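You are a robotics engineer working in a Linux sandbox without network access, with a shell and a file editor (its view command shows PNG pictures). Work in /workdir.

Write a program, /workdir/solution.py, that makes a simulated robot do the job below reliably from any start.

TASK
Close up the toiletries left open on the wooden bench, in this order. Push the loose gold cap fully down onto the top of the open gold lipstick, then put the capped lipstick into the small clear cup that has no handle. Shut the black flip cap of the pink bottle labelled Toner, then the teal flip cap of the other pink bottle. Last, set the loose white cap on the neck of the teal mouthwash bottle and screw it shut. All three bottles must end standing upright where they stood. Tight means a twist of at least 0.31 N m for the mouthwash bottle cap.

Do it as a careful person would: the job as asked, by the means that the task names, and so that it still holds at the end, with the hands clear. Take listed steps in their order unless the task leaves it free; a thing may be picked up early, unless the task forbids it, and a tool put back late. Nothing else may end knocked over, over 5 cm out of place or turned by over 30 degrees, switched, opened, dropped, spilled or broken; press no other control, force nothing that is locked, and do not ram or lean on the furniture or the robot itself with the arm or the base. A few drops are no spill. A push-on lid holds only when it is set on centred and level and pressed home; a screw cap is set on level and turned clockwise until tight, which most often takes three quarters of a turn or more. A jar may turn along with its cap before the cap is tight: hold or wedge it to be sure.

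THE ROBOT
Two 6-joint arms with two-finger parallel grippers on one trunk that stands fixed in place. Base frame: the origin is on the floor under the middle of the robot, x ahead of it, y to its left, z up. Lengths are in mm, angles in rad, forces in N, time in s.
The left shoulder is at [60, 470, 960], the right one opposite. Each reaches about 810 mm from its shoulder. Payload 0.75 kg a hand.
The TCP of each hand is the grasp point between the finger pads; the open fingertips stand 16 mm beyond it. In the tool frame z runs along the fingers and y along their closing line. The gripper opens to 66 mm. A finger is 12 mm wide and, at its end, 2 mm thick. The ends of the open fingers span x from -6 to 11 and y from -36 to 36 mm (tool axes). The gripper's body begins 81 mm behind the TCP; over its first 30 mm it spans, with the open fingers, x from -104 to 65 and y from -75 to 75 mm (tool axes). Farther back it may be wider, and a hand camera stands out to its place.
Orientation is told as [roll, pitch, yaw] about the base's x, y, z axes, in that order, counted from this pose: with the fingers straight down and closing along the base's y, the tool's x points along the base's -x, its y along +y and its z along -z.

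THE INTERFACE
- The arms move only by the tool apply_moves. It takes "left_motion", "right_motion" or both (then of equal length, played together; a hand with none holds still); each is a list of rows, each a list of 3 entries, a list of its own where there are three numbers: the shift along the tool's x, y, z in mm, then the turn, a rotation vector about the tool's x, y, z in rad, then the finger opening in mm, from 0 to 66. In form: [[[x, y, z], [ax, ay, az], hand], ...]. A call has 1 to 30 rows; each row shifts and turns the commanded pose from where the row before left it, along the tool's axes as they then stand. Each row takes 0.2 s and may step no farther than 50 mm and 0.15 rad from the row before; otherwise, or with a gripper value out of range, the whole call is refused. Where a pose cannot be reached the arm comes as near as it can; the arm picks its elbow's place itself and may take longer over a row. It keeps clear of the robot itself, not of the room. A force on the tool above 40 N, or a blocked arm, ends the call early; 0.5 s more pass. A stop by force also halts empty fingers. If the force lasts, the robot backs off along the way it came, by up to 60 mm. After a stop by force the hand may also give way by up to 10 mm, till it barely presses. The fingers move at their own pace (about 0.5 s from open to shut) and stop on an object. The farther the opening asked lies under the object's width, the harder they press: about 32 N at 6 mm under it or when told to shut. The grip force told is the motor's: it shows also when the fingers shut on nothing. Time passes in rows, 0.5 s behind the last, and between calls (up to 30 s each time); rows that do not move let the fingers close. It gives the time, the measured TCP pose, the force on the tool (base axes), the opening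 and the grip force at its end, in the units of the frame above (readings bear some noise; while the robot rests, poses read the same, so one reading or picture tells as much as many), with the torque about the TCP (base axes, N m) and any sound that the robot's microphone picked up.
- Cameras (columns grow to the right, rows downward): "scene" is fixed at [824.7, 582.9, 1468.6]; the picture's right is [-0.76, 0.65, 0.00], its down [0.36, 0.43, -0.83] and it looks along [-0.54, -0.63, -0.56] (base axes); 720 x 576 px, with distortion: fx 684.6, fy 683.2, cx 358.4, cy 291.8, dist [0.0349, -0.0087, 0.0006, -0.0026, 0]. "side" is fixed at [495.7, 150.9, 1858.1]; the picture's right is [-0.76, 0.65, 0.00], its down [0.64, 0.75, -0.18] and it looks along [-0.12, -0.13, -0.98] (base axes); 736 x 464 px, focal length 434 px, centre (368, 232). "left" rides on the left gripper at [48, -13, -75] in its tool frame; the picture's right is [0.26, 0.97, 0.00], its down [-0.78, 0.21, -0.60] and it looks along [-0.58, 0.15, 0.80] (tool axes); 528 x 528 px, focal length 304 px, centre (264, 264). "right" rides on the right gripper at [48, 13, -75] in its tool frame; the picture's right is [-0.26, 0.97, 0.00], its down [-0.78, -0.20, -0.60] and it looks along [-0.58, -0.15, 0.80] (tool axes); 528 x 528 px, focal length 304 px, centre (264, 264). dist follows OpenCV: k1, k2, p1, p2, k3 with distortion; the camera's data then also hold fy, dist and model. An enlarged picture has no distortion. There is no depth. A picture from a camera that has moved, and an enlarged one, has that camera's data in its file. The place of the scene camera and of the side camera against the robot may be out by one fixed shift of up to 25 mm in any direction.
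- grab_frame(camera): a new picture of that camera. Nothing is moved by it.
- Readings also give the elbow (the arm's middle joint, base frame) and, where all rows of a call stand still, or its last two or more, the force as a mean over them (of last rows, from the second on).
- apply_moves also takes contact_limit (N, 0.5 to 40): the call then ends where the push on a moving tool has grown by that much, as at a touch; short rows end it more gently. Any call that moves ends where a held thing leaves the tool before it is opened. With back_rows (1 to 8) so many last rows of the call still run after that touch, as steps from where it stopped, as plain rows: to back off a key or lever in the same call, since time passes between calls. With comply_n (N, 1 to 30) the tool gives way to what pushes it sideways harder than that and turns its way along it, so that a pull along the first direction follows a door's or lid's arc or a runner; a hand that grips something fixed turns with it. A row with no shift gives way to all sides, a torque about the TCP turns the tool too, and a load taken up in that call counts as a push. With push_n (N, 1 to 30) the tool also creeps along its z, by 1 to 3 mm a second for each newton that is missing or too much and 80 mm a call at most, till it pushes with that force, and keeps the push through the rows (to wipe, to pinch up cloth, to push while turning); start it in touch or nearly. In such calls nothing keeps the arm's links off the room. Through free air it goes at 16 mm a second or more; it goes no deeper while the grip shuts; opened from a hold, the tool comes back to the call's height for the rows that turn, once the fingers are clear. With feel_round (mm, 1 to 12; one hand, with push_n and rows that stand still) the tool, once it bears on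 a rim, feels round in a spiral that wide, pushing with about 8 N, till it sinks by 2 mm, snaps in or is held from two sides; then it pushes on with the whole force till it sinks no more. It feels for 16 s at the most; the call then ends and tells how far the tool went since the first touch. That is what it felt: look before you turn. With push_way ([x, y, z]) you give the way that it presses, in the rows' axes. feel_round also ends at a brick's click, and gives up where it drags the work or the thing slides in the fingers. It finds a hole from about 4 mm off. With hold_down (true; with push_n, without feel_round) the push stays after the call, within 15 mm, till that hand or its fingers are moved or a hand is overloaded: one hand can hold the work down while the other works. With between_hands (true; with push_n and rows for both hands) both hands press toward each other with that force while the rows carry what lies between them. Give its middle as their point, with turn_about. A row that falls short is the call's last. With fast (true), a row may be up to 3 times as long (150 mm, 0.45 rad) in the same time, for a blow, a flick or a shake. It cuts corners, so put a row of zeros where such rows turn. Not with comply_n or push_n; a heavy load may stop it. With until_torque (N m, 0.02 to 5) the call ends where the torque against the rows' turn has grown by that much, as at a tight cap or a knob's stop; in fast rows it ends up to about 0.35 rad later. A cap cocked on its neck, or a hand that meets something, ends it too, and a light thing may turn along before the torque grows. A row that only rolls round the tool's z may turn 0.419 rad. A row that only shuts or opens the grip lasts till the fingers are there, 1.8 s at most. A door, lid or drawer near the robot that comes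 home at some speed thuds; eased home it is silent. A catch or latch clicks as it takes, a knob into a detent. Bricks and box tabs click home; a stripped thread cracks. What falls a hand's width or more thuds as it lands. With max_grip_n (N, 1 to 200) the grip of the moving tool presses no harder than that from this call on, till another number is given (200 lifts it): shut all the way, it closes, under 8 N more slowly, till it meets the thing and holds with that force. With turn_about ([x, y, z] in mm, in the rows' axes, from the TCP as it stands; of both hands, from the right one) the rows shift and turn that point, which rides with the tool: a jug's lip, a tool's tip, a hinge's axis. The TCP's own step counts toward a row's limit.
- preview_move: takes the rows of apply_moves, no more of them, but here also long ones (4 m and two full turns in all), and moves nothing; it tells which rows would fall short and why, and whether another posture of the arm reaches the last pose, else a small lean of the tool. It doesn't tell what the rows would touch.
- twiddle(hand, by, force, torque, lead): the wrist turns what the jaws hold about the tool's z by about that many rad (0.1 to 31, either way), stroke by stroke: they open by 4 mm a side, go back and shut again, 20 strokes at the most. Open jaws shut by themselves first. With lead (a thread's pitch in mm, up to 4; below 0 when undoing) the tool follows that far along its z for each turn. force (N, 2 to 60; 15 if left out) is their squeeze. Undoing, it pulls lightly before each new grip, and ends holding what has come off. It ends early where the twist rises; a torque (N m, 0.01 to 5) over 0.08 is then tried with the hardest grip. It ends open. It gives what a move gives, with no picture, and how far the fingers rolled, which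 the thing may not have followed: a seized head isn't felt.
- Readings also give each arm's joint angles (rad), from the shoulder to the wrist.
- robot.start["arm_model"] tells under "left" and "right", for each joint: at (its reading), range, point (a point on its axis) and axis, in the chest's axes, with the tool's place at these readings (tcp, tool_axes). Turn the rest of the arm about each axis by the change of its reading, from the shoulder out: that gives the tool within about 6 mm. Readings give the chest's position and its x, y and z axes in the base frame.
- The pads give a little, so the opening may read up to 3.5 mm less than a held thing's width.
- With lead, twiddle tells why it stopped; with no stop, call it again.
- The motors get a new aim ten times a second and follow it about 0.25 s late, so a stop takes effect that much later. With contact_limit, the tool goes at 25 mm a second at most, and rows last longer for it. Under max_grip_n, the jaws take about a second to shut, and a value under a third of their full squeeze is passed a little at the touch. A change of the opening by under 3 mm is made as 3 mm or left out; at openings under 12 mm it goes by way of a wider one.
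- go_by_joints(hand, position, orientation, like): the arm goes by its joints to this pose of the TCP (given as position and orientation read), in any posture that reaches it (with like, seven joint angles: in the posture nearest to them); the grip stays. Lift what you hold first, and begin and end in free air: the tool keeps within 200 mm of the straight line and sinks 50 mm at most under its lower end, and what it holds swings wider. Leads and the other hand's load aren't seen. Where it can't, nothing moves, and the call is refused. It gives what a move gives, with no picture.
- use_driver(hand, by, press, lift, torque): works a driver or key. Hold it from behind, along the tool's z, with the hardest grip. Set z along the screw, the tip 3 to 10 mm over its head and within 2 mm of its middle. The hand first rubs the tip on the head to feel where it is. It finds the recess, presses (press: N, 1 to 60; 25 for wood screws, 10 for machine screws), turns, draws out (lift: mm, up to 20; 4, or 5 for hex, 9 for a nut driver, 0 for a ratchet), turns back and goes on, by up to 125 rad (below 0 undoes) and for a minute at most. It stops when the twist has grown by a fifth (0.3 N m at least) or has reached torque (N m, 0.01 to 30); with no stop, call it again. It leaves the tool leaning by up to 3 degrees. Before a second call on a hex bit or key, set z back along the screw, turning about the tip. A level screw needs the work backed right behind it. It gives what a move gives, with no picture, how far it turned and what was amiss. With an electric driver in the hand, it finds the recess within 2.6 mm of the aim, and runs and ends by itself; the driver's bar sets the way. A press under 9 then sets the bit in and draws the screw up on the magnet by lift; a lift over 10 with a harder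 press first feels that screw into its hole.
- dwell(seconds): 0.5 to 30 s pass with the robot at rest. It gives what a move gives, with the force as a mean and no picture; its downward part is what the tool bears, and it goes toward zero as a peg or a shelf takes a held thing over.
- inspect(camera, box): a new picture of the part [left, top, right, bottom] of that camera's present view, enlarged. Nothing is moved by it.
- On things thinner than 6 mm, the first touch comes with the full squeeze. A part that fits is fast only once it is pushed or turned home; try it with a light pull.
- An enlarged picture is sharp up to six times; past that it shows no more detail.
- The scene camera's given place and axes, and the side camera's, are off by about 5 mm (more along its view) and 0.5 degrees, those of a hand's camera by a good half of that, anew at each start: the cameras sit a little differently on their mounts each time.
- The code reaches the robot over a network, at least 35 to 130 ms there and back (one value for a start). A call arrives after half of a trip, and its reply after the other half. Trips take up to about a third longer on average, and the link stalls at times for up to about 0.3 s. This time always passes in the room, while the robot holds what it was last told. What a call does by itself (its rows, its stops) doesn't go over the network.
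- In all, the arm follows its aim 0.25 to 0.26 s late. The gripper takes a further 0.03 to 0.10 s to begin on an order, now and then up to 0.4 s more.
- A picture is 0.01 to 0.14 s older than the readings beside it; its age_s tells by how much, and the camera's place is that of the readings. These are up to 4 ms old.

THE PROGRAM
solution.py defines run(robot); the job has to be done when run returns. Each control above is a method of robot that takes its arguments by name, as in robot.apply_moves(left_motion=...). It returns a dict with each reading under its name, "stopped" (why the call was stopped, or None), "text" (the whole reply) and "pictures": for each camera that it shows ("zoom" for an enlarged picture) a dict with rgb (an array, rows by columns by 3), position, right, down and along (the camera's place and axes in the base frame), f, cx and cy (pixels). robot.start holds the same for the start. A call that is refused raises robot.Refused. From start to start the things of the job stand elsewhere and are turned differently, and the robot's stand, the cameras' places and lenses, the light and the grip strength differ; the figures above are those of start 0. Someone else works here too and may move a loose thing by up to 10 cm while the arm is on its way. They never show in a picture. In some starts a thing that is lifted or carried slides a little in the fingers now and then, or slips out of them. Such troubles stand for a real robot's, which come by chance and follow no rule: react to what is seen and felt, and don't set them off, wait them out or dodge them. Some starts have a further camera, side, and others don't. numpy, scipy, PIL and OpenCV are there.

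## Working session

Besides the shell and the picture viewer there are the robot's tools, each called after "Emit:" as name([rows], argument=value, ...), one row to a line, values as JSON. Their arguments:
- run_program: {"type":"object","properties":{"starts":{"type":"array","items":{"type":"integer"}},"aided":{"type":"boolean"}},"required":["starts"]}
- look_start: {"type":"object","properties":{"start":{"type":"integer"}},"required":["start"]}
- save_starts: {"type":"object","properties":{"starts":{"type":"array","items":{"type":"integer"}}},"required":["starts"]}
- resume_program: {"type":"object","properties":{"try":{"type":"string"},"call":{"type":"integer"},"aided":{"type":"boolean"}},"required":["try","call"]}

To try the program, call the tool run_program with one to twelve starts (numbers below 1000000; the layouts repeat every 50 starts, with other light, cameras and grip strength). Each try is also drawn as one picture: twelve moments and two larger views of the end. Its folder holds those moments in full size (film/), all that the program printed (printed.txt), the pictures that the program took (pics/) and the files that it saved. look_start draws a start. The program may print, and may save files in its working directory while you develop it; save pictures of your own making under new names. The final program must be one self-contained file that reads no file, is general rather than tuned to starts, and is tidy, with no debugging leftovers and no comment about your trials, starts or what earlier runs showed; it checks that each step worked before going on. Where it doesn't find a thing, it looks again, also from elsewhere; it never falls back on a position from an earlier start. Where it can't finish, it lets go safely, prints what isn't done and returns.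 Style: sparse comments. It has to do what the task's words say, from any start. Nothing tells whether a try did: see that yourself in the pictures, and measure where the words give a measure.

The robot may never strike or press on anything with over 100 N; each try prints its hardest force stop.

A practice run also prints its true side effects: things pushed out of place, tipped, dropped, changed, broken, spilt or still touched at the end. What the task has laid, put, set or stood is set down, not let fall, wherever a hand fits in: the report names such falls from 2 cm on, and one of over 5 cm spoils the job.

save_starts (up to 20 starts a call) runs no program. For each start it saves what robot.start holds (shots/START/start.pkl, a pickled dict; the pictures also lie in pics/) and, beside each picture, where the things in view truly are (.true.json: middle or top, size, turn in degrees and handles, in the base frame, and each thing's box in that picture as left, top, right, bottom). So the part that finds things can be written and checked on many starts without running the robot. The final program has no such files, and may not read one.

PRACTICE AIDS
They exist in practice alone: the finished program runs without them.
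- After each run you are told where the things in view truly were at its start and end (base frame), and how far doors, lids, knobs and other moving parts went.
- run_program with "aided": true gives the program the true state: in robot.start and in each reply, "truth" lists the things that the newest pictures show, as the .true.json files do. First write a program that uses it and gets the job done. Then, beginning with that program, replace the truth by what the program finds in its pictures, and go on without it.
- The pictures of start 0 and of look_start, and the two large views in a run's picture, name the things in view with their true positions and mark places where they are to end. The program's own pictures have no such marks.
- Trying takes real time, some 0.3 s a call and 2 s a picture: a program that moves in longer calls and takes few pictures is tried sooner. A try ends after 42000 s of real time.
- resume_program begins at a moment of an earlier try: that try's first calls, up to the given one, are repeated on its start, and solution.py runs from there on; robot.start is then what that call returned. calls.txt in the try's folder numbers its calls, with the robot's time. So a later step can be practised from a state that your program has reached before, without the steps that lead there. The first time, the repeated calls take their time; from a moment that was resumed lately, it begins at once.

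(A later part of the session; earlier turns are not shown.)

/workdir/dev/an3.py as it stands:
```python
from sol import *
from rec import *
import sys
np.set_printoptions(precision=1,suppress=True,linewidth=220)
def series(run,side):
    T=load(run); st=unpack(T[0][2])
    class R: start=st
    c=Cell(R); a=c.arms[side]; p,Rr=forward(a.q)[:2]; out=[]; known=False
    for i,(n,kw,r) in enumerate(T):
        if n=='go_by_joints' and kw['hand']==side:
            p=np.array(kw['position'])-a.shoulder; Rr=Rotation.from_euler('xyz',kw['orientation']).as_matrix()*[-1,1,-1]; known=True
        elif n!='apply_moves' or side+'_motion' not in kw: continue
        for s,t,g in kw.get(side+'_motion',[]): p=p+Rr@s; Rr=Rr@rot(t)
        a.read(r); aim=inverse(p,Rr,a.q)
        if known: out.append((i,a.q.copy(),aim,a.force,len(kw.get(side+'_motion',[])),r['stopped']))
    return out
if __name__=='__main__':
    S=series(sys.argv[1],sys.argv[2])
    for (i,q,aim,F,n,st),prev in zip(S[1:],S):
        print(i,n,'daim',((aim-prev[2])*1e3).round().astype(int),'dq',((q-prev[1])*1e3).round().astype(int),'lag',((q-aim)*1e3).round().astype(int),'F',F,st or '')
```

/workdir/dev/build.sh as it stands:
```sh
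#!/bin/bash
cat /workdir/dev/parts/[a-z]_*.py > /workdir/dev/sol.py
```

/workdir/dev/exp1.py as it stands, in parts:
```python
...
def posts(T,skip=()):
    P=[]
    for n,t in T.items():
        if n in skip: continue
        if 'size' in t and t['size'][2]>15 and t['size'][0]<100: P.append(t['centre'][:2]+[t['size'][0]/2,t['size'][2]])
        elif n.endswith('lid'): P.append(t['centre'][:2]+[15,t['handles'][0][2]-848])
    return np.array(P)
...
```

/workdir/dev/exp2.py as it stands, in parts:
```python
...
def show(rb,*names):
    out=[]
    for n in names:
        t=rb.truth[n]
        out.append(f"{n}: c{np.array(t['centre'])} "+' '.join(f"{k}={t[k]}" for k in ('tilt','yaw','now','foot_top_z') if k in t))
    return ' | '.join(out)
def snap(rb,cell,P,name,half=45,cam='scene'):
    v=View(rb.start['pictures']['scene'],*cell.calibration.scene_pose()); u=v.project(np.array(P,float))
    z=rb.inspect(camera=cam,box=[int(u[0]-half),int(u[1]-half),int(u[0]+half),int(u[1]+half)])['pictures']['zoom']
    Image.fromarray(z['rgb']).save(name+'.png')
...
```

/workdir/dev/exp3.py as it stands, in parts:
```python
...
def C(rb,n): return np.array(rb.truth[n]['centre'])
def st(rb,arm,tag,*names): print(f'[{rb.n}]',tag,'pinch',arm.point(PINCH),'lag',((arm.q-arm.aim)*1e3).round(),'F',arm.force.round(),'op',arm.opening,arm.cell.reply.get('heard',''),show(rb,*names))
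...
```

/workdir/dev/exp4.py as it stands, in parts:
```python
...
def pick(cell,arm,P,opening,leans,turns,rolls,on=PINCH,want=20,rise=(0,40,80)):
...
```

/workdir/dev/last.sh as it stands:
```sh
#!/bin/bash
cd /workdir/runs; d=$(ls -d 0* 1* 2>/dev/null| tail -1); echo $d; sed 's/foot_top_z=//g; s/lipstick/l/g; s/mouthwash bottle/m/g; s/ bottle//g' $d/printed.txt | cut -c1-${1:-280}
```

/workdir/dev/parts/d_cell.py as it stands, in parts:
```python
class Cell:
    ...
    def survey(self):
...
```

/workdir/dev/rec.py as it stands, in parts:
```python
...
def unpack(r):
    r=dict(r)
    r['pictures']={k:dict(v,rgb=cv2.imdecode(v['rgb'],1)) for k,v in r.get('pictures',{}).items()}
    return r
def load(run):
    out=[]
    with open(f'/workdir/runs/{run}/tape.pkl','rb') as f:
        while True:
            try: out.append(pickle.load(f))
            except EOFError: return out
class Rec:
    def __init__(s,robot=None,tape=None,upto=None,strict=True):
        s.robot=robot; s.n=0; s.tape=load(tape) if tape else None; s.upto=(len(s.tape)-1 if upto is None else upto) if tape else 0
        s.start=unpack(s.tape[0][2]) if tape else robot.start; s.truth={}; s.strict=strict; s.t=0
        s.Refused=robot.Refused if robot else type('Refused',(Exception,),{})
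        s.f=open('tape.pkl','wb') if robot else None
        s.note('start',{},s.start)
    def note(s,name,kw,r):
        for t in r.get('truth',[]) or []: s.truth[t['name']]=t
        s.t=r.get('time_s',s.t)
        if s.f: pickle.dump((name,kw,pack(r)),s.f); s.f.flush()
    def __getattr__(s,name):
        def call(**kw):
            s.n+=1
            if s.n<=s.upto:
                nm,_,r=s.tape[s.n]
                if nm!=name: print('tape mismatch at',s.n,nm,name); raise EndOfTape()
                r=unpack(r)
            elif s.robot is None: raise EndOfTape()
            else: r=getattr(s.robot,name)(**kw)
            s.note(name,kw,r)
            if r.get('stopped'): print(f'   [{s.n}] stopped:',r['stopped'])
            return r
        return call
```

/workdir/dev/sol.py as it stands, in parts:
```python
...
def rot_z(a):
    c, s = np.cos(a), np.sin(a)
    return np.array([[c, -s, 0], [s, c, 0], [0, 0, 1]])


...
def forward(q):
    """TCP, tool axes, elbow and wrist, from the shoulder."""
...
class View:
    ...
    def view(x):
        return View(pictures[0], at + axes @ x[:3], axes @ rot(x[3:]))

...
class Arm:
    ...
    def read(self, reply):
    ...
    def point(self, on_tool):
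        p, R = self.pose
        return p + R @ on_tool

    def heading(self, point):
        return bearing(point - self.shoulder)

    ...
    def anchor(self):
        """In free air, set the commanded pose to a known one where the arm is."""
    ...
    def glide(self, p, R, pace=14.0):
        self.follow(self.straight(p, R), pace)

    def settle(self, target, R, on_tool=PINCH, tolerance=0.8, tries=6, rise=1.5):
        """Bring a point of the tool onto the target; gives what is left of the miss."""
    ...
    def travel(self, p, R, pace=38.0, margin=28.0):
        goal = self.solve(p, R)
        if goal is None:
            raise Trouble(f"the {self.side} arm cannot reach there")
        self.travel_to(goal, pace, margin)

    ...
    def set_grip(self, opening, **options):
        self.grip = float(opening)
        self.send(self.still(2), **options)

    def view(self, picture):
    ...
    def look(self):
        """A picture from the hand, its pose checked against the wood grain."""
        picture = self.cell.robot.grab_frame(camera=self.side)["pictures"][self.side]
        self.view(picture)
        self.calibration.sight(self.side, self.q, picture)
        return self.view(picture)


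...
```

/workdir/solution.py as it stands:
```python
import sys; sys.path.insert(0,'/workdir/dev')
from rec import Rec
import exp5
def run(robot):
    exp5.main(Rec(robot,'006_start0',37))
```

View /tmp/m.png

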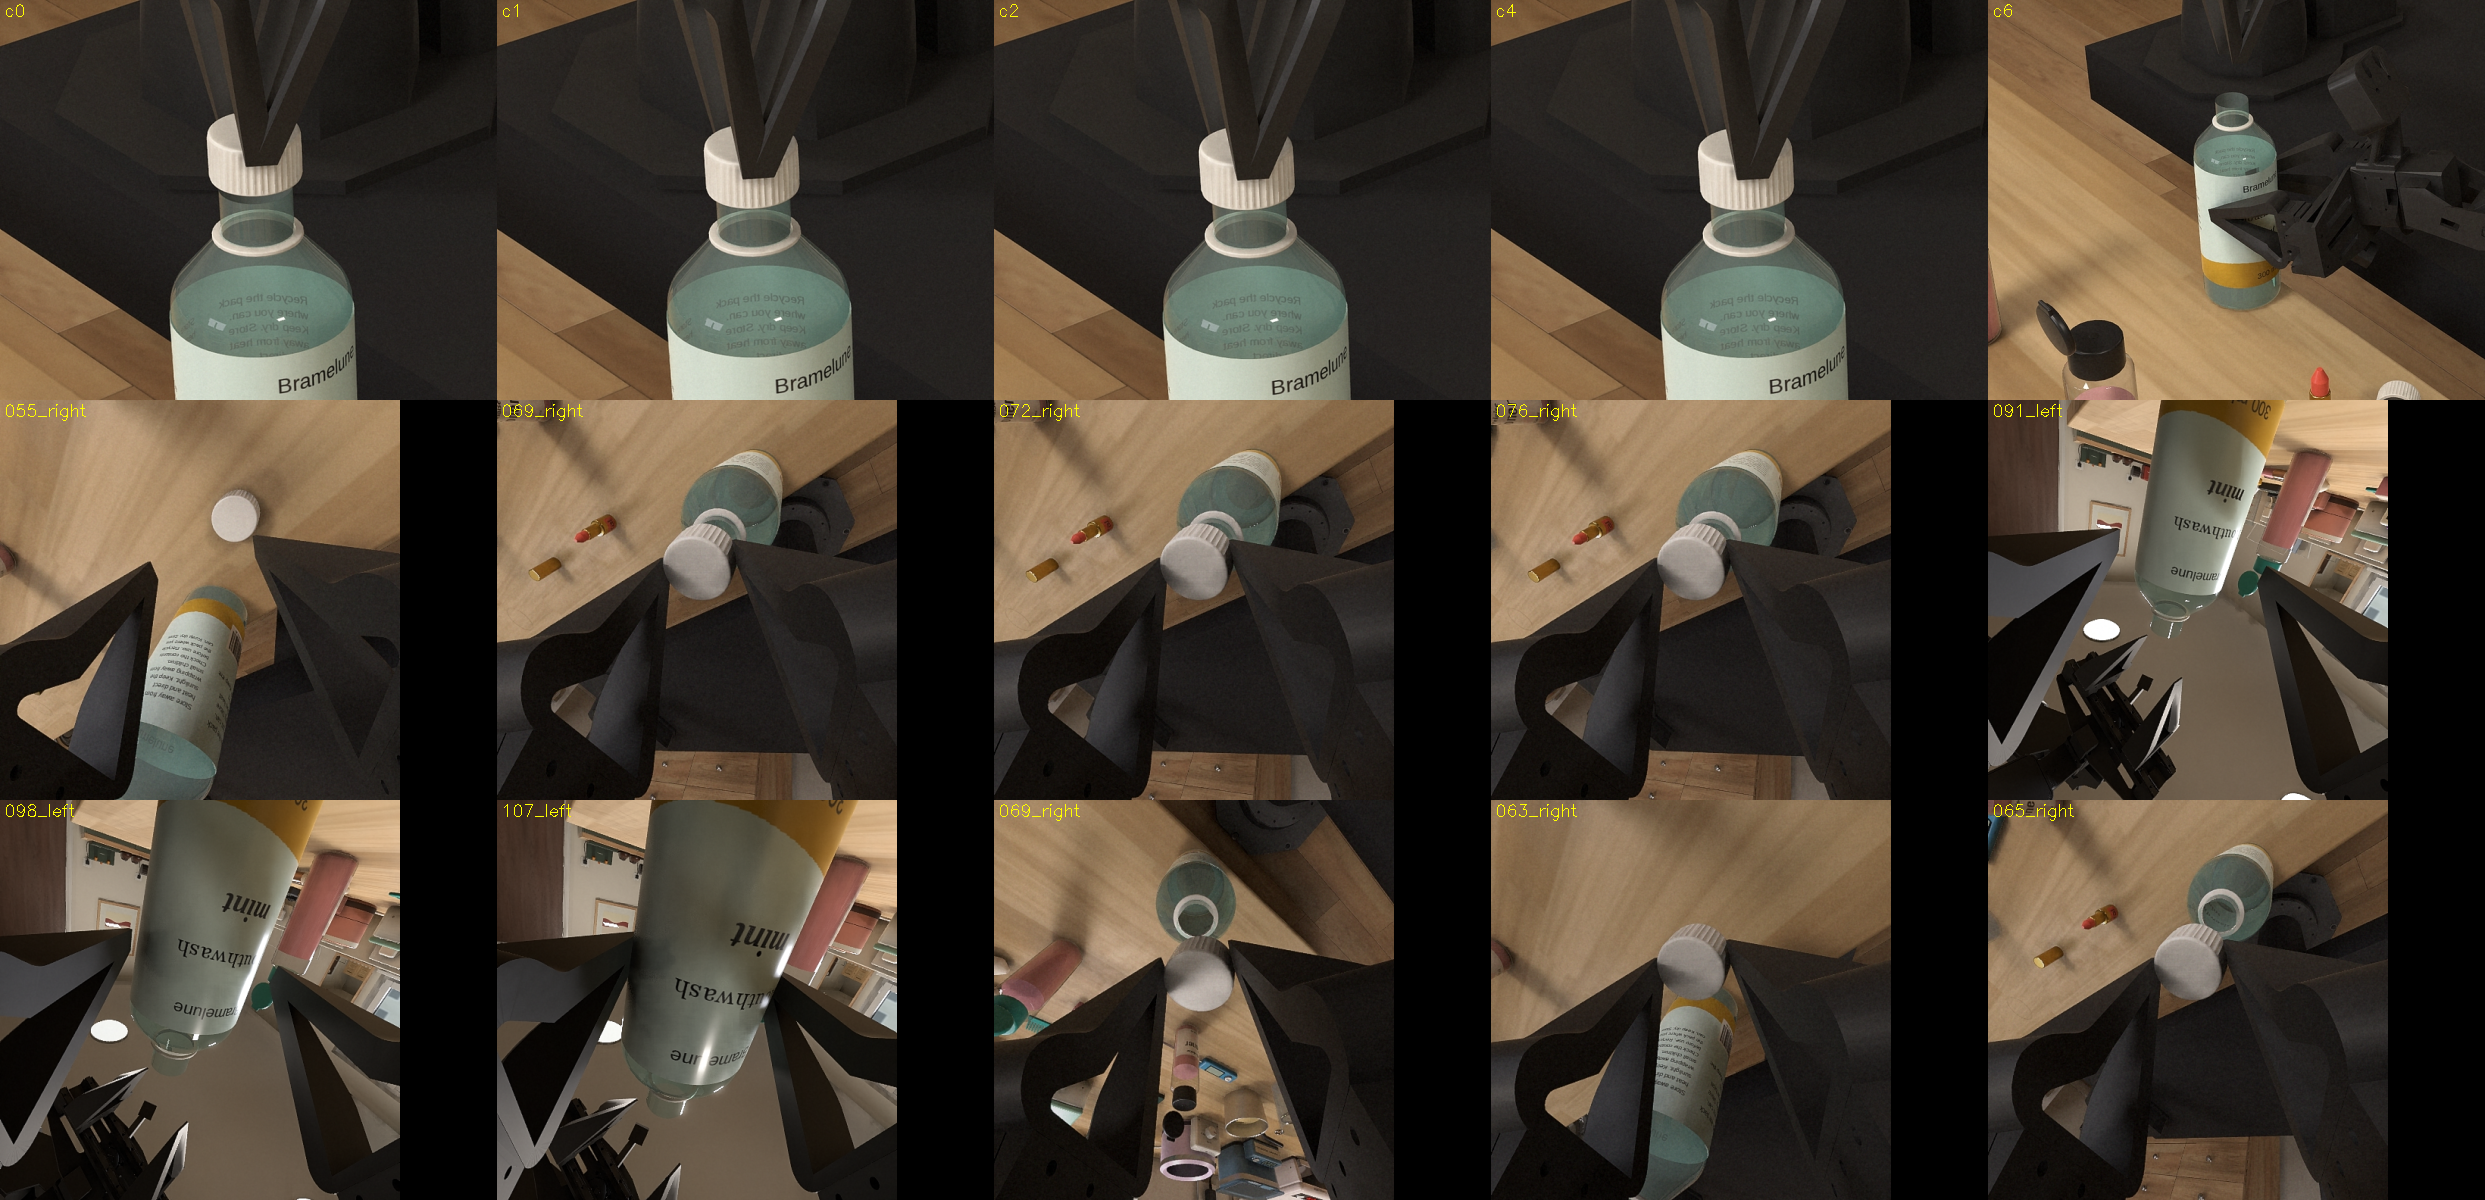

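```bash
cd /workdir/dev; cat > exp6.py <<'E'
from exp4 import *
def part1(rb):
    cell=Cell(rb); cell.survey(); print()
    arm=cell.arms['right']; L=cell.arms['left']; N=('mouthwash bottle cap','mouthwash bottle')
    arm.anchor(); L.anchor()
    cap=C(rb,N[0]); bot=C(rb,N[1]); cell.posts=posts(rb.truth,N[:1])
    g=cap*[1,1,0]+UP*(850+10)
    R=pick(cell,arm,g,45,[0,0.1,0.2,0.3],[0],np.arange(-2.6,2.7,0.2),PINCH)
    arm.set_grip(45)
    arm.travel(g+70*UP-R@PINCH,R); arm.look()
    arm.glide(g-R@PINCH,R,6); print(arm.settle(g,R)); arm.look(); st(rb,arm,'at',*N)
    arm.set_grip(0); p,Rn=arm.pose; up=Rn.T@UP; on=Rn.T@(C(rb,N[0])-p); print('cap in tool',on)
    arm.glide(g+80*UP-R@PINCH,R); arm.look(); st(rb,arm,'lifted',*N)
    R=rot_z(arm.heading(bot)-arm.heading(cap))@Rn; g=bot*[1,1,0]+UP*(850+168+8+6)
    arm.travel(g+35*UP-R@on,R); arm.look(); arm.glide(g-R@on,R,6); print(arm.settle(g,R,on,0.5)); arm.look(); snap(rb,cell,bot+80*UP,'c0'); st(rb,arm,'above',*N)
    return cell,arm,L,N,bot,R,g,on
def main(rb):
    cell,arm,L,N,bot,R,g,on=part1(rb)
    for dx,dy in [(0,0),(-1,-1),(-1,0),(0,-1),(-2,-1),(-1,-2),(-2,-2),(1,-1),(0,-2),(-2,0),(1,-2),(-1,-3)]:
        t=g+[dx,dy,-2]; arm.settle(t,R,on,0.3,rise=1); p,Rn=arm.pose; a=arm.point(on)-g
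        arm.look()
        arm.glide(p-7*UP,Rn,3); print(rb.n,(dx,dy),a,'->',arm.point(on)-g,arm.force,show(rb,*N),cell.reply.get('heard',''))
        if (arm.point(on)-g)[2]<-6.5:
            p1,Rn=arm.pose; arm.glide(p1-5*UP,Rn,3); arm.look(); print('     deeper',arm.point(on)-g,arm.force,show(rb,*N),cell.reply.get('heard',''))
        p1,Rn=arm.pose; arm.glide(p1*[1,1,0]+p*UP+UP,Rn,3)
E
sed -i "s/exp5/exp6/g; s/'006_start0',37/'010_start0',54/" ../solution.py
```

```text
(no output)
```

Emit:
resume_program(try="006_start0", call=37, aided=true)

```text
start 0: the program crashed; ended at 510 s after 122 calls; force stops 1, the hardest at 43 N; side effects: none; picture: runs/011_start0/film.png
truly, at the start (base frame, mm): lipstick middle [403.0, 67.0, 884.0], turned -78.0 degrees; rinsing cup middle [539.0, 305.0, 898.0], turned -80.0 degrees; toner bottle lid middle [563.0, 30.0, 1009.0], turned to 100.0 degrees (shut 0.0, open 150.0); cleanser bottle lid middle [496.0, -200.0, 1016.0], turned to 100.0 degrees (shut 0.0, open 150.0); mouthwash bottle middle [332.0, -113.0, 934.0], turned -174.0 degrees; mouthwash bottle cap middle [380.0, -190.0, 858.0], turned 90.0 degrees; lipstick cap middle [420.0, 220.0, 873.0], turned 90.0 degrees; cleanser bottle middle [520.0, -200.0, 924.0], turned 90.0 degrees; toner bottle middle [540.0, 30.0, 921.0], turned -90.0 degrees; bath thermometer power button middle [585.0, 172.0, 865.0], slid to -0.0 (shut 0.0, open 2.0); bath thermometer middle [585.0, 90.0, 857.0], turned -90.0 degrees; nail buffer middle [610.0, -110.0, 861.0], turned 82.0 degrees
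truly, at the end (base frame, mm): lipstick middle [403.0, 67.0, 884.0], turned -78.0 degrees; rinsing cup middle [539.0, 305.0, 898.0], turned -80.0 degrees; toner bottle lid middle [563.0, 30.0, 1009.0], turned to 100.0 degrees (shut 0.0, open 150.0); cleanser bottle lid middle [496.0, -200.0, 1016.0], turned to 100.0 degrees (shut 0.0, open 150.0); mouthwash bottle middle [332.0, -113.0, 934.0], turned -174.0 degrees; mouthwash bottle cap middle [380.0, -190.0, 858.0], turned 90.0 degrees; cleanser bottle middle [520.0, -200.0, 924.0], turned 90.0 degrees; blusher brush middle [600.0, -340.0, 863.0], turned 95.0 degrees; nail buffer middle [610.0, -110.0, 861.0], turned 82.0 degrees; foundation brush middle [660.0, -340.0, 860.0], turned 95.0 degrees; lipstick cap middle [420.0, 220.0, 873.0], turned 90.0 degrees; toner bottle middle [540.0, 30.0, 921.0], turned -90.0 degrees; comb middle [690.0, -130.0, 852.0], turned 93.0 degrees; bangle middle [620.0, 510.0, 853.0], turned 90.0 degrees; bangle middle [620.0, 435.0, 853.0], turned 90.0 degrees; rechargeable battery middle [600.0, -577.0, 857.0], turned 90.0 degrees
truly, parts that move: toner bottle lid turns from 0 (shut) to 150 (open) degrees: 100 at the start, 100 to 100 on the way, 100 at the end; cleanser bottle lid turns from 0 (shut) to 150 (open) degrees: 100 at the start, 100 to 100 on the way, 100 at the end; bath thermometer power button slides from 0 (shut) to 2 (open) mm: -0 at the start, -0 to -0 on the way, -0 at the end; battery tester test button slides from 0 (shut) to 2 (open) mm: -0 at the start, -0 to -0 on the way, -0 at the end; brush washer power button slides from 0 (shut) to 2 (open) mm: -0 at the start, -0 to -0 on the way, -0 at the end; brush washer ribbed disc turns from 0 (shut) to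 360 (open) degrees: -0 at the start, -0 to -0 on the way, -0 at the end; steriliser box start button slides from 0 (shut) to 2 (open) mm: -0 at the start, -0 to -0 on the way, -0 at the end; steriliser box lid turns from 0 (shut) to 105 (open) degrees: -0 at the start, -0 to -0 on the way, -0 at the end
 -193.79   44.25] -> [ 209.92 -216.76   95.05] [-17.5  -6.2 -11.8] mouthwash bottle cap: c[ 380. -190.  858.] tilt=0 yaw=90.0 foot_top_z=[850.0, 866.0] | mouthwash bottle: c[ 332. -113.  934.] tilt=0 yaw=-174.0 foot_top_z=[850.0, 1018.0] 
132 (-1, -2) [ 175.26 -137.38   71.17] -> [ 219.15 -170.03  148.18] [-15.8  -8.2 -13.3] mouthwash bottle cap: c[ 380. -190.  858.] tilt=0 yaw=90.0 foot_top_z=[850.0, 866.0] | mouthwash bottle: c[ 332. -113.  934.] tilt=0 yaw=-174.0 foot_top_z=[850.0, 1018.0] 
146 (-2, -2) [159.07 -81.53  87.37] -> [ 211.04 -115.78  191.49] [-17.8 -11.5 -17.5] mouthwash bottle cap: c[ 380. -190.  858.] tilt=0 yaw=90.0 foot_top_z=[850.0, 866.0] | mouthwash bottle: c[ 332. -113.  934.] tilt=0 yaw=-174.0 foot_top_z=[850.0, 1018.0] 
159 (1, -1) [112.82 -56.21 120.91] -> [150.35 -86.85 260.27] [-15.7 -12.5 -23.8] mouthwash bottle cap: c[ 380. -190.  858.] tilt=0 yaw=90.0 foot_top_z=[850.0, 866.0] | mouthwash bottle: c[ 332. -113.  934.] tilt=0 yaw=-174.0 foot_top_z=[850.0, 1018.0] 
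175 (0, -2) [  49.68 -107.79    0.5 ] -> [ -36.74 -161.78 -180.32] [1.8 0.3 8.2] mouthwash bottle cap: c[ 380. -190.  858.] tilt=0 yaw=90.0 foot_top_z=[850.0, 866.0] | mouthwash bottle: c[ 332. -113.  934.] tilt=0 yaw=-174.0 foot_top_z=[850.0, 1018.0] 
   [176] stopped: stopped in row 9 (right hand): the force on the tool passed its limit at 43 N (the readings are from after the stop); the commanded pose is now the measured one
Traceback (most recent call last):
  File "solution.py", line 5, in run
    exp6.main(Rec(robot,'010_start0',54))
    ~~~~~~~~~^^^^^^^^^^^^^^^^^^^^^^^^^^^^
  File "/workdir/dev/exp6.py", line 24, in main
    p1,Rn=arm.pose; arm.glide(p1-5*UP,Rn,3); arm.look(); print('     deeper',arm.point(on)-g,arm.force,show(rb,*N),cell.reply.get('heard',''))
                    ~~~~~~~~~^^^^^^^^^^^^^^
  File "/workdir/dev/sol.py", line 592, in glide
    self.follow(self.straight(p, R), pace)
    ~~~~~~~~~~~^^^^^^^^^^^^^^^^^^^^^^^^^^^
  File "/workdir/dev/sol.py", line 548, in follow
    raise Trouble(f"the {self.side} arm was stopped: {stopped}")
sol.Trouble: the right arm was stopped: stopped in row 9 (right hand): the force on the tool passed its limit at 43 N (the readings are from after the stop); the commanded pose is now the measured one
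```

```bash
cd /workdir/dev; python - <<'E'
s=open('rec.py').read()
s=s.replace("class Rec:",'''def key(r): return [r.get(k) for k in ('left_position','right_position','left_joint angles','right_joint angles')]
def auto(robot,tape=None,upto=None):
    """resumed: check the tape against the robot's state"""
    if robot.start.get('time_s',0)==0: return Rec(robot)
    T=load(tape); last=[r for _,_,r in T[:upto+1] if 'left_position' in r][-1]
    if 'left_position' in robot.start:
        d=max(abs(np.array(a)-b).max() for a,b in zip(key(last),key(robot.start)))
        assert d<1.5,('tape does not match',d)
    return Rec(robot,tape,upto)
class Rec:''')
open('rec.py','w').write(s)
E
cat > go.sh <<'E'
#!/bin/bash
# go.sh module [tape call]
/workdir/dev/build.sh
cat > /workdir/solution.py <<F
import sys; sys.path.insert(0,'/workdir/dev')
from rec import auto
import $1
def run(robot):
    $1.main(auto(robot,'$2',${3:-0}))
F
E
chmod +x go.sh; ./go.sh exp6 010_start0 53; sed -n 50,56p ../runs/010_start0/calls.txt
```

```text
50 107.8 s grab_frame
51 111.4 s apply_moves
52 112.4 s apply_moves
53 112.5 s grab_frame
54 113.5 s inspect
55 115.0 s apply_moves
56 115.1 s grab_frame
```

```bash
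cd /workdir/dev; ./go.sh exp6 010_start0 52
```

```text
(no output)
```

Emit:
resume_program(try="010_start0", call=52, aided=true)

```text
start 0: the program ran to its end; ended at 298 s after 118 calls; force stops 0; side effects: mouthwash/cap is still touched; picture: runs/012_start0/film.png
truly, at the start (base frame, mm): lipstick middle [403.0, 67.0, 884.0], turned -78.0 degrees; rinsing cup middle [539.0, 305.0, 898.0], turned -80.0 degrees; toner bottle lid middle [563.0, 30.0, 1009.0], turned to 100.0 degrees (shut 0.0, open 150.0); cleanser bottle lid middle [496.0, -200.0, 1016.0], turned to 100.0 degrees (shut 0.0, open 150.0); mouthwash bottle middle [332.0, -113.0, 934.0], turned -174.0 degrees; mouthwash bottle cap middle [380.0, -190.0, 858.0], turned 90.0 degrees; lipstick cap middle [420.0, 220.0, 873.0], turned 90.0 degrees; cleanser bottle middle [520.0, -200.0, 924.0], turned 90.0 degrees; toner bottle middle [540.0, 30.0, 921.0], turned -90.0 degrees; bath thermometer power button middle [585.0, 172.0, 865.0], slid to -0.0 (shut 0.0, open 2.0); bath thermometer middle [585.0, 90.0, 857.0], turned -90.0 degrees; nail buffer middle [610.0, -110.0, 861.0], turned 82.0 degrees
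truly, at the end (base frame, mm): lipstick middle [403.0, 67.0, 884.0], turned -78.0 degrees; rinsing cup middle [539.0, 305.0, 898.0], turned -80.0 degrees; toner bottle lid middle [563.0, 30.0, 1009.0], turned to 100.0 degrees (shut 0.0, open 150.0); cleanser bottle lid middle [496.0, -200.0, 1016.0], turned to 100.0 degrees (shut 0.0, open 150.0); mouthwash bottle middle [331.0, -110.0, 947.0], turned -176.0 degrees; mouthwash bottle cap middle [331.0, -113.0, 1029.0], turned 103.0 degrees; cleanser bottle middle [520.0, -200.0, 924.0], turned 90.0 degrees; toner bottle middle [540.0, 30.0, 921.0], turned -90.0 degrees; nail buffer middle [610.0, -110.0, 861.0], turned 82.0 degrees; blusher brush middle [600.0, -340.0, 863.0], turned 95.0 degrees; lipstick cap middle [420.0, 220.0, 873.0], turned 90.0 degrees; bath thermometer middle [585.0, 90.0, 857.0], turned -90.0 degrees; comb middle [690.0, -130.0, 852.0], turned 93.0 degrees; bath thermometer power button middle [585.0, 172.0, 865.0], slid to -0.0 (shut 0.0, open 2.0); bangle middle [620.0, 510.0, 853.0], turned 90.0 degrees; bangle middle [620.0, 435.0, 853.0], turned 90.0 degrees
truly, parts that move: toner bottle lid turns from 0 (shut) to 150 (open) degrees: 100 at the start, 100 to 100 on the way, 100 at the end; cleanser bottle lid turns from 0 (shut) to 150 (open) degrees: 100 at the start, 100 to 100 on the way, 100 at the end; bath thermometer power button slides from 0 (shut) to 2 (open) mm: -0 at the start, -0 to -0 on the way, -0 at the end; steriliser box start button slides from 0 (shut) to 2 (open) mm: -0 at the start, -0 to -0 on the way, -0 at the end
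tilt=1 yaw=103.0 foot_top_z=[1008.0, 1025.0] | mouthwash bottle: c[ 330. -113.  934.] tilt=0 yaw=-174.0 foot_top_z=[850.0, 1018.0] 
128 (1, -1) [ 1.23 -1.03 -3.4 ] -> [  1.55  -0.99 -12.07] [1.5 2.3 4. ] mouthwash bottle cap: c[ 335. -112. 1018.] tilt=1 yaw=103.0 foot_top_z=[1010.0, 1027.0] | mouthwash bottle: c[ 334. -110.  936.] tilt=1 yaw=-176.0 foot_top_z=[851.0, 1021.0] 
     deeper [  2.18   0.76 -13.48] [ 5.3  7.7 18.3] mouthwash bottle cap: c[ 335. -111. 1017.] tilt=2 yaw=103.0 foot_top_z=[1008.0, 1025.0] | mouthwash bottle: c[ 334. -110.  934.] tilt=1 yaw=-176.0 foot_top_z=[850.0, 1019.0] 
139 (0, -2) [-0.89 -3.11 -1.72] -> [-0.19 -3.62 -9.06] [0.3 2.  4.9] mouthwash bottle cap: c[ 333. -115. 1022.] tilt=2 yaw=103.0 foot_top_z=[1013.0, 1030.0] | mouthwash bottle: c[ 333. -113.  939.] tilt=2 yaw=-175.0 foot_top_z=[854.0, 1024.0] 
     deeper [  0.39  -3.44 -13.29] [1.6 1.7 8.5] mouthwash bottle cap: c[ 333. -115. 1017.] tilt=2 yaw=103.0 foot_top_z=[1008.0, 1026.0] | mouthwash bottle: c[ 334. -113.  935.] tilt=2 yaw=-175.0 foot_top_z=[850.0, 1019.0] 
150 (-2, 0) [-1.36 -0.91 -0.38] -> [-1.48 -0.83 -9.5 ] [-0.2  1.6  4.4] mouthwash bottle cap: c[ 332. -112. 1021.] tilt=2 yaw=103.0 foot_top_z=[1013.0, 1030.0] | mouthwash bottle: c[ 332. -110.  939.] tilt=2 yaw=-175.0 foot_top_z=[854.0, 1024.0] 
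     deeper [ -1.05   0.28 -13.35] [-2.9 -3.   4.6] mouthwash bottle cap: c[ 332. -111. 1017.] tilt=2 yaw=103.0 foot_top_z=[1008.0, 1026.0] | mouthwash bottle: c[ 332. -109.  935.] tilt=1 yaw=-175.0 foot_top_z=[850.0, 1019.0] 
161 (1, -2) [ 1.23 -1.9   0.42] -> [ 2.33 -1.89 -9.31] [ 0.  -1.1  3.7] mouthwash bottle cap: c[ 335. -113. 1021.] tilt=2 yaw=103.0 foot_top_z=[1013.0, 1030.0] | mouthwash bottle: c[ 336. -110.  939.] tilt=2 yaw=-176.0 foot_top_z=[854.0, 1024.0] 
     deeper [  2.91  -0.54 -13.2 ] [ 5.1  6.1 13.7] mouthwash bottle cap: c[ 336. -112. 1017.] tilt=2 yaw=103.0 foot_top_z=[1008.0, 1026.0] | mouthwash bottle: c[ 336. -110.  935.] tilt=2 yaw=-176.0 foot_top_z=[850.0, 1020.0] 
167 (-1, -3) [-1.07 -3.   -2.42] -> [ -2.64  -2.56 -13.63] [-2.3 -3.7  0.7] mouthwash bottle cap: c[ 331. -114. 1017.] tilt=2 yaw=103.0 foot_top_z=[1009.0, 1026.0] | mouthwash bottle: c[ 330. -111.  935.] tilt=2 yaw=-175.0 foot_top_z=[850.0, 1020.0] 
     deeper [ -2.19  -1.19 -13.59] [ 5.3  7.  19.3] mouthwash bottle cap: c[ 331. -113. 1017.] tilt=2 yaw=103.0 foot_top_z=[1008.0, 1026.0] | mouthwash bottle: c[ 330. -111.  935.] tilt=1 yaw=-176.0 foot_top_z=[850.0, 1019.0]
```

```bash
cd /workdir/dev; ./last.sh 300
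```

```text
012_start0
True True True True True True True True True True True True 
pick 13.802129918079537 [ 0.3  0.  -1.8]
[ 0.39 -0.56 -1.24]
[45] at pinch [ 379.81 -188.45  861.83] lag [ 7. -6. -2.  2.  4.  2.] F [-3. -1. 12.] op 44.8  m cap: c[ 380. -190.  858.] tilt=0 yaw=90.0 [850.0, 866.0] | m: c[ 332. -113.  934.] tilt=0 yaw=-174.0 [850.0, 1018.0]
cap in tool [ 3.39 -0.61 14.12]
[48] lifted pinch [ 379.4  -192.04  938.17] lag [ 2. 34. 16. -3. -5.  2.] F [ -0.   1. -10.] op 30.4  m cap: c[ 381. -191.  934.] tilt=1 yaw=90.0 [926.0, 943.0] | m: c[ 332. -113.  934.] tilt=0 yaw=-174.0 [850.0, 1018.0]
[0.17 0.12 0.83]
[54] above pinch [ 329.03 -115.3  1035.87] lag [ 1. 28.  6. -0.  2. -1.] F [11. 14.  6.] op 30.4  m cap: c[ 331. -113. 1032.] tilt=0 yaw=102.0 [1024.0, 1040.0] | m: c[ 332. -113.  934.] tilt=0 yaw=-174.0 [850.0, 1018.0]
62 (0, 0) [ 0.1   0.3  -2.82] -> [ 2.46  2.27 -4.79] [ 6.1  7.6 19.5] m cap: c[ 335. -109. 1027.] tilt=2 yaw=102.0 [1018.0, 1035.0] | m: c[ 333. -112.  934.] tilt=1 yaw=-174.0 [850.0, 1019.0] 
71 (-1, -1) [-1.08 -2.89 -3.56] -> [ 1.27 -0.59 -5.3 ] [ 7.2 10.6 18.7] m cap: c[ 334. -112. 1026.] tilt=2 yaw=102.0 [1017.0, 1035.0] | m: c[ 333. -112.  934.] tilt=1 yaw=-174.0 [850.0, 1019.0] 
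80 (-1, 0) [-0.49  2.47 -4.26] -> [ 0.16  3.45 -5.12] [ 1.2  0.5 14.1] m cap: c[ 333. -108. 1026.] tilt=1 yaw=102.0 [1018.0, 1035.0] | m: c[ 332. -113.  934.] tilt=0 yaw=-174.0 [850.0, 1018.0] 
89 (0, -1) [-0.38 -0.9  -1.71] -> [ 1.73 -0.32 -4.89] [ 3.2  3.9 18.9] m cap: c[ 334. -111. 1027.] tilt=2 yaw=102.0 [1018.0, 1035.0] | m: c[ 332. -113.  934.] tilt=0 yaw=-174.0 [850.0, 1018.0] 
98 (-2, -1) [-1.47  0.03 -5.02] -> [-0.31  1.78 -4.69] [ 6.1  7.2 21.9] m cap: c[ 332. -110. 1027.] tilt=2 yaw=103.0 [1018.0, 1035.0] | m: c[ 332. -113.  934.] tilt=0 yaw=-174.0 [850.0, 1018.0] 
106 (-1, -2) [-1.3  -2.03 -2.32] -> [ -1.94  -1.42 -13.88] [ 1.1  2.  11.5] m cap: c[ 331. -113. 1017.] tilt=2 yaw=103.0 [1008.0, 1025.0] | m: c[ 332. -112.  934.] tilt=1 yaw=-174.0 [850.0, 1019.0] 
     deeper [ -0.8    0.13 -13.82] [ 4.1  5.8 19.4] m cap: c[ 332. -112. 1017.] tilt=1 yaw=103.0 [1008.0, 1025.0] | m: c[ 332. -111.  934.] tilt=1 yaw=-174.0 [850.0, 1019.0] 
117 (-2, -2) [-2.47 -1.56 -5.98] -> [ -2.47  -1.13 -14.21] [2.  1.5 9.4] m cap: c[ 330. -113. 1017.] tilt=0 yaw=103.0 [1008.0, 1025.0] | m: c[ 330. -113.  934.] tilt=0 yaw=-174.0 [850.0, 1018.0] 
     deeper [ -2.67  -0.8  -13.69] [ 2.1  3.5 18.4] m cap: c[ 330. -113. 1017.] tilt=1 yaw=103.0 [1008.0, 1025.0] | m: c[ 330. -113.  934.] tilt=0 yaw=-174.0 [850.0, 1018.0] 
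128 (1, -1) [ 1.23 -1.03 -3.4 ] -> [  1.55  -0.99 -12.07] [1.5 2.3 4. ] m cap: c[ 335. -112. 1018.] tilt=1 yaw=103.0 [1010.0, 1027.0] | m: c[ 334. -110.  936.] tilt=1 yaw=-176.0 [851.0, 1021.0] 
     deeper [  2.18   0.76 -13.48] [ 5.3  7.7 18.3] m cap: c[ 335. -111. 1017.] tilt=2 yaw=103.0 [1008.0, 1025.0] | m: c[ 334. -110.  934.] tilt=1 yaw=-176.0 [850.0, 1019.0] 
139 (0, -2) [-0.89 -3.11 -1.72] -> [-0.19 -3.62 -9.06] [0.3 2.  4.9] m cap: c[ 333. -115. 1022.] tilt=2 yaw=103.0 [1013.0, 1030.0] | m: c[ 333. -113.  939.] tilt=2 yaw=-175.0 [854.0, 1024.0] 
     deeper [  0.39  -3.44 -13.29] [1.6 1.7 8.5] m cap: c[ 333. -115. 1017.] tilt=2 yaw=103.0 [1008.0, 1026.0] | m: c[ 334. -113.  935.] tilt=2 yaw=-175.0 [850.0, 1019.0] 
150 (-2, 0) [-1.36 -0.91 -0.38] -> [-1.48 -0.83 -9.5 ] [-0.2  1.6  4.4] m cap: c[ 332. -112. 1021.] tilt=2 yaw=103.0 [1013.0, 1030.0] | m: c[ 332. -110.  939.] tilt=2 yaw=-175.0 [854.0, 1024.0] 
     deeper [ -1.05   0.28 -13.35] [-2.9 -3.   4.6] m cap: c[ 332. -111. 1017.] tilt=2 yaw=103.0 [1008.0, 1026.0] | m: c[ 332. -109.  935.] tilt=1 yaw=-175.0 [850.0, 1019.0] 
161 (1, -2) [ 1.23 -1.9   0.42] -> [ 2.33 -1.89 -9.31] [ 0.  -1.1  3.7] m cap: c[ 335. -113. 1021.] tilt=2 yaw=103.0 [1013.0, 1030.0] | m: c[ 336. -110.  939.] tilt=2 yaw=-176.0 [854.0, 1024.0] 
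     deeper [  2.91  -0.54 -13.2 ] [ 5.1  6.1 13.7] m cap: c[ 336. -112. 1017.] tilt=2 yaw=103.0 [1008.0, 1026.0] | m: c[ 336. -110.  935.] tilt=2 yaw=-176.0 [850.0, 1020.0] 
167 (-1, -3) [-1.07 -3.   -2.42] -> [ -2.64  -2.56 -13.63] [-2.3 -3.7  0.7] m cap: c[ 331. -114. 1017.] tilt=2 yaw=103.0 [1009.0, 1026.0] | m: c[ 330. -111.  935.] tilt=2 yaw=-175.0 [850.0, 1020.0] 
     deeper [ -2.19  -1.19 -13.59] [ 5.3  7.  19.3] m cap: c[ 331. -113. 1017.] tilt=2 yaw=103.0 [1008.0, 1026.0] | m: c[ 330. -111.  935.] tilt=1 yaw=-176.0 [850.0, 1019.0] 
```

```bash
cd /workdir/dev; python an3.py 012_start0 right | sed -n 8,62p
```

```text
51 10 daim [  -7  -36  131   -9 -127    9] dq [  -4   -3  116   -6 -122    2] lag [ 2 36 -2  2  6 -7] F [10.5 14.3  5.2] 
52 2 daim [ 7 -2  0  0  0  0] dq [ 3 -1  3 -1 -2  4] lag [-2 36  1  1  4 -3] F [10.9 14.4  5.9] 
55 2 daim [ -4  40 -12   0   0   0] dq [ 2  7  0 -2 -3  4] lag [ 3  3 12 -1  1  1] F [ -9.3 -11.8  -6.4] 
56 2 daim [  0 -37   0   0   0   0] dq [-4 -1  0  4 -3 -2] lag [ 0 39 13  2 -1 -1] F [ 0.2  0.4 -9.3] 
57 2 daim [ 5 -4 18  0  0  0] dq [ 5 -7  4 -5  0  6] lag [ 0 37 -1 -3 -2  4] F [11.1 14.3  4.5] 
58 2 daim [  0  38 -15   0   0   0] dq [ 1  1 -2 -1  1 -1] lag [ 1  0 13 -4  0  3] F [-5.6 -7.6 -2.1] 
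59 2 daim [-4  2  0  0  0  0] dq [ 0  5  0 -1  0  2] lag [ 4  2 13 -4  0  5] F [ -9.7 -12.3  -7.1] 
60 2 daim [ -4 -38   0   9   0   0] dq [-7  0 -3 15  2 -8] lag [ 2 41 10  2  1 -3] F [ 0.5  1.4 -9.5] 
62 11 daim [  0  43  31   0 -27   0] dq [ -2  -1  13  -1 -31  -2] lag [ 0 -3 -8  1 -3 -5] F [ 6.1  7.6 19.5] 
63 5 daim [  0   0 -30   0  12   0] dq [  0   9 -14   0  16   1] lag [ 0  6  8  1  1 -4] F [-4.6 -5.6 -1.5] 
64 2 daim [  3 -50  25   0  14   0] dq [  1 -16  12  -2  10   0] lag [-2 40 -5 -1 -2 -4] F [12.5 14.2  3.1] 
65 2 daim [  1   0 -18   0   0   0] dq [1 0 0 2 3 1] lag [-2 40 13  1  1 -3] F [ 1.5  0.7 -7.8] 
66 2 daim [ 0 45 -5  0  0  0] dq [ 0  7 -5 -1 -1  0] lag [-2  1 14  0  0 -2] F [ -7.9 -11.7  -4.2] 
67 2 daim [  0 -44   0   0   0   0] dq [ 0 -9 -2  4  2  0] lag [-2 36 11  4  2 -3] F [ 2.6  2.8 -5.1] 
68 2 daim [-7 43  0  0  0  0] dq [-4  7 -1 -2 -1  0] lag [ 1  1 10  2  0 -2] F [-8.7 -8.6 -3.6] 
69 2 daim [  6 -40  20   0   0   0] dq [ 0 -3  7  0  3 -2] lag [-4 38 -2  2  3 -4] F [13.3 13.8  5.1] 
71 10 daim [ -6  40  23   0 -21   0] dq [  1  -3  15  -6 -34   5] lag [  3  -5 -10  -4  -9   1] F [ 7.2 10.6 18.7] 
72 6 daim [  0   0 -33   0   9   0] dq [  0   6 -10   0  16   1] lag [ 3  1 12 -4 -3  2] F [-10.4 -11.7  -4.7] 
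73 2 daim [ 11   0 -11   0  17   0] dq [ 6  3 -6 -1 13  2] lag [-1  4 17 -4 -7  4] F [ -7.6 -11.6  -6.9] 
74 2 daim [  0 -39  -3   0   0   0] dq [  0  -1 -10   2  10   0] lag [-1 41 10 -2  2  4] F [-0.3  0.3 -9.2] 
75 2 daim [-7 48  0  0  0  0] dq [-3  9 -1  0 -1 -3] lag [ 3  2  9 -2  2  2] F [-7.3 -8.6 -2.4] 
76 2 daim [  0 -47   0   0   0   0] dq [-1 -7  0 -1 -1 -2] lag [ 1 42  9 -3  1  0] F [ 2.1  3.5 -5. ] 
77 2 daim [ 6 -1 21  0  0  0] dq [ 0 -2  8  3  1  0] lag [-4 41 -4  1  2  0] F [11.8 15.   6.3] 
78 2 daim [  0  44 -25   0   0   0] dq [  5  12 -13  -4  -1   6] lag [ 1  8  8 -3  1  6] F [ -9.  -12.6  -7.8] 
80 6 daim [  0   7  36   0 -24   0] dq [  0  -9  19   1 -30  -3] lag [ 1 -8 -9 -3 -5  2] F [ 1.2  0.5 14.1] 
81 5 daim [  0   0 -26   0   9   0] dq [  1   8 -13  -2  18   1] lag [ 2  0  4 -5  4  4] F [ -8.7 -11.4  -4.1] 
82 2 daim [ -7 -58  24   0   0 -11] dq [ -5 -20  20   0  -4 -13] lag [ 4 38  0 -5  0  2] F [11.2 15.4  4.3] 
83 2 daim [  0  52 -21   0  12   0] dq [-2  8 -5  2  5 -3] lag [ 2 -6 15 -3 -7 -2] F [-10.3 -11.9  -3.2] 
84 2 daim [  0 -50  -4   0   0   0] dq [-2 -9 -6  2  5 -2] lag [ 1 35 12  0 -2 -3] F [6.9 7.7 0.2] 
85 2 daim [ 0 49  0  0  0  0] dq [ 0 12 -1 -1  0  1] lag [ 1 -2 11 -1 -3 -3] F [-2.9 -5.6  1.2] 
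86 2 daim [  0 -44   0   0   0   0] dq [ 0 -4 -1  4  3  0] lag [ 1 38 10  2  1 -3] F [ 2.8  5.1 -4.8] 
87 2 daim [0 0 0 0 0 0] dq [ 0 -1  1  1 -1  0] lag [ 1 37 10  3 -1 -4] F [ 3.5  5.1 -4.8] 
89 12 daim [ -3  44  35   0 -28   0] dq [ -1  -1  15  -4 -26   1] lag [  3  -8 -10  -1   0  -3] F [ 3.2  3.9 18.9] 
90 13 daim [  0 -47 -37   0  22   0] dq [ -4  -1 -16   7  19  -3] lag [-1 38 10  5 -2 -5] F [-2.  -0.7 -8.9] 
91 2 daim [ 15  -3  31 -11   0  17] dq [ 15  -3  17 -17  -1  23] lag [-1 39 -3 -1 -4  1] F [10.8 14.   4.6] 
92 2 daim [  0  -1 -21   0   0   0] dq [  1  -1 -10   0   6   3] lag [ 0 39  8 -1  2  4] F [ 0.  -0.5 -8.2] 
93 2 daim [ -6  50   0   0   0 -11] dq [ -7  15   1   4  -3 -16] lag [-1  5  8  4  0 -2] F [ -9.3 -11.5  -5.9] 
94 2 daim [  5 -48   0   0   0   0] dq [  2 -11  -1  -4   0   0] lag [-4 42  8 -1  0 -2] F [ 1.7  0.8 -8.6] 
95 2 daim [ 3 -3 16  0  0  0] dq [ 3 -4  1  0  4  0] lag [-4 41 -8 -1  4 -2] F [7.5 9.3 0.7] 
96 2 daim [  0  47 -20   0   0   0] dq [ 0 12 -3  0 -1  1] lag [-3  5  8 -1  3 -1] F [ -9.1 -12.2  -5.6] 
98 6 daim [  0   5  38   0 -24   0] dq [  1  -9  14  -2 -28   1] lag [ -3  -8 -15  -3  -2   0] F [ 6.1  7.2 21.9] 
99 5 daim [  0   0 -27   0   0   0] dq [ 1  6 -8  4  2 -2] lag [-2 -2  3  1  1 -2] F [ -9.9 -12.1  -0.9] 
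100 2 daim [-10 -52  -5   0  31   0] dq [-4 -7 -2 -1 32  1] lag [ 3 43  5  0  2 -1] F [ 1.5  4.2 -6.2] 
101 2 daim [-1 53 -5  0  0  0] dq [-1 18 -5  0  2  1] lag [3 8 5 0 3 0] F [-10.4 -12.7  -7.8] 
102 2 daim [  0 -50   0   0   0   0] dq [ -5 -15  -3   3   4  -6] lag [-2 43  2  4  7 -5] F [ 2.6  5.6 -3.2] 
103 2 daim [  5  -4  26   0 -12   0] dq [  4  -6  18  -2 -15   4] lag [-3 41 -7  1  3 -1] F [12.4 14.4  6. ] 
104 2 daim [  0   0 -18   0   0   0] dq [ 2  0 -4 -4 -2  1] lag [ 0 40  8 -3  1  0] F [ 0.2 -1.  -8.4] 
106 13 daim [  0  46  39   0 -27   0] dq [ -1  10  25   5 -26  -3] lag [-1  4 -7  2  2 -3] F [ 1.1  2.  11.5] 
107 4 daim [  0   6  16   0 -18   0] dq [  1  -4   9  -2 -18   2] lag [  0  -6 -14   1   2  -1] F [ 4.1  5.8 19.4] 
109 17 daim [  0 -51 -59   0  42   0] dq [  1  -3 -29  -3  36  -1] lag [ 1 43 16 -2 -4 -2] F [  0.1   0.  -10.5] 
110 2 daim [ 0 -2 -8  0 13  0] dq [ 0 -2 -8 -1 11  2] lag [ 1 42 15 -3 -6  0] F [  1.5   0.2 -11. ] 
111 2 daim [ 0  0 32  0  0  0] dq [ 0  0 15  2  5  1] lag [ 1 42 -2 -1 -1  1] F [ 9.6 12.6  0.8] 
112 2 daim [  0  49 -34   0   0   0] dq [  0  14 -18   0   0  -1] lag [ 0  7 14 -1 -1  1] F [ -9.9 -14.1  -8.2] 
113 2 daim [  0 -48  26   0   0   0] dq [ -1 -10   9   5   3  -1] lag [-1 45 -3  4  2 -1] F [10.8 16.   1.7] 
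114 2 daim [ -5   0 -27   0   0   0] dq [ -1  -3 -12  -6  -1   4] lag [ 4 43 12 -2  1  4] F [ -0.1  -0.6 -10.9] 
```

```bash
cd /workdir/dev; cat > an4.py <<'E'
from sol import *
from rec import *
np.set_printoptions(precision=1,suppress=True,linewidth=220)
T=load('012_start0'); st=unpack(T[0][2])
class R: start=st
c=Cell(R); a=c.arms['right']
for i in range(50,80):
    n,kw,r=T[i]
    if 'right_position' in r:
        a.read(r); ja=np.array(r['right_joint angles'])[[0,1,3,4,5,6]]
        print(i,r['time_s'],np.array(r['right_position']),np.array(r['right_orientation'])*1e3,(ja*1e3).round(),'ik-ja',(a.q-ja)*1e3,'left',r['left_position'],r['left_joint angles'][:2])
    elif 'right' in r['pictures']:
        q0=a.q.copy(); a.view(unpack(r)['pictures']['right']); print(i,'   cam-ja',(a.q-ja)*1e3, 'tcp',forward(a.q)[0]+a.shoulder)
E
python an4.py; python - <<'E'
import sys; sys.path.insert(0,'/workdir/dev')
from rec import *
T=load('012_start0'); print(T[56][2]['text']); print(T[38][1],T[38][2]['text'][:300])
E
```

```text
time_s: 137.4
left_position: [304.0, 472.8, 1144.8]
left_orientation: [-0.014, -0.271, 0.007]
left_contact_force: [1.4, 0.4, -0.2]
left_moment: [0.0, -0.03, -0.03]
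left_opening: 65.9
left_grip_force: 0.0
left_joint angles: [-0.028, -0.517, 0.0, 1.792, 0.019, 1.595, -0.019]
left_elbow: [-36.0, 467.0, 1250.1]
right_position: [326.9, -112.5, 1045.2]
right_orientation: [-0.318, 0.033, 2.714]
right_contact_force: [0.2, 0.4, -9.3]
right_moment: [0.29, -0.15, -0.02]
right_opening: 30.4
right_grip_force: 31.9
right_joint angles: [0.911, 0.084, 0.0, 1.552, 0.042, 1.19, -1.817]
right_elbow: [112.0, -402.9, 1254.1]
right joints allow a turn about the tool's z of: [4.887, -1.222]
chest position: [0.1, -0.0, 960.0]
chest axes: [[1.0, 0.0, 0.0], [0.0, 1.0, 0.0], [0.0, 0.0, 1.0]]
{'hand': 'right', 'position': [306.05319537094414, -472.2460506657927, 1149.5593361945353], 'like': [-0.028, -0.499, 0.0, 1.78, 0.024, 1.599, -0.023], 'orientation': [0.016570120028922764, -0.28019305293340424, -0.004884878504874595]} time_s: 84.1
left_position: [305.1, 472.9, 1143.3]
left_orientation: [-0.014, -0.269, 0.007]
left_contact_force: [1.2, -0.3, 0.7]
left_moment: [-0.03, 0.0, 0.0]
left_opening: 65.9
left_grip_force: 0.1
left_joint angles: [-0.028, -0.513, 0.0, 1.794, 0.019, 1.592, -0.021]
left_elbow: [-35.0, 467.0, 12Traceback (most recent call last):
  File "/workdir/dev/an4.py", line 13, in <module>
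    q0=a.q.copy(); a.view(unpack(r)['pictures']['right']); print(i,'   cam-ja',(a.q-ja)*1e3, 'tcp',forward(a.q)[0]+a.shoulder)
                                                                                    ^^
NameError: name 'ja' is not defined. Did you mean: 'a'?
```

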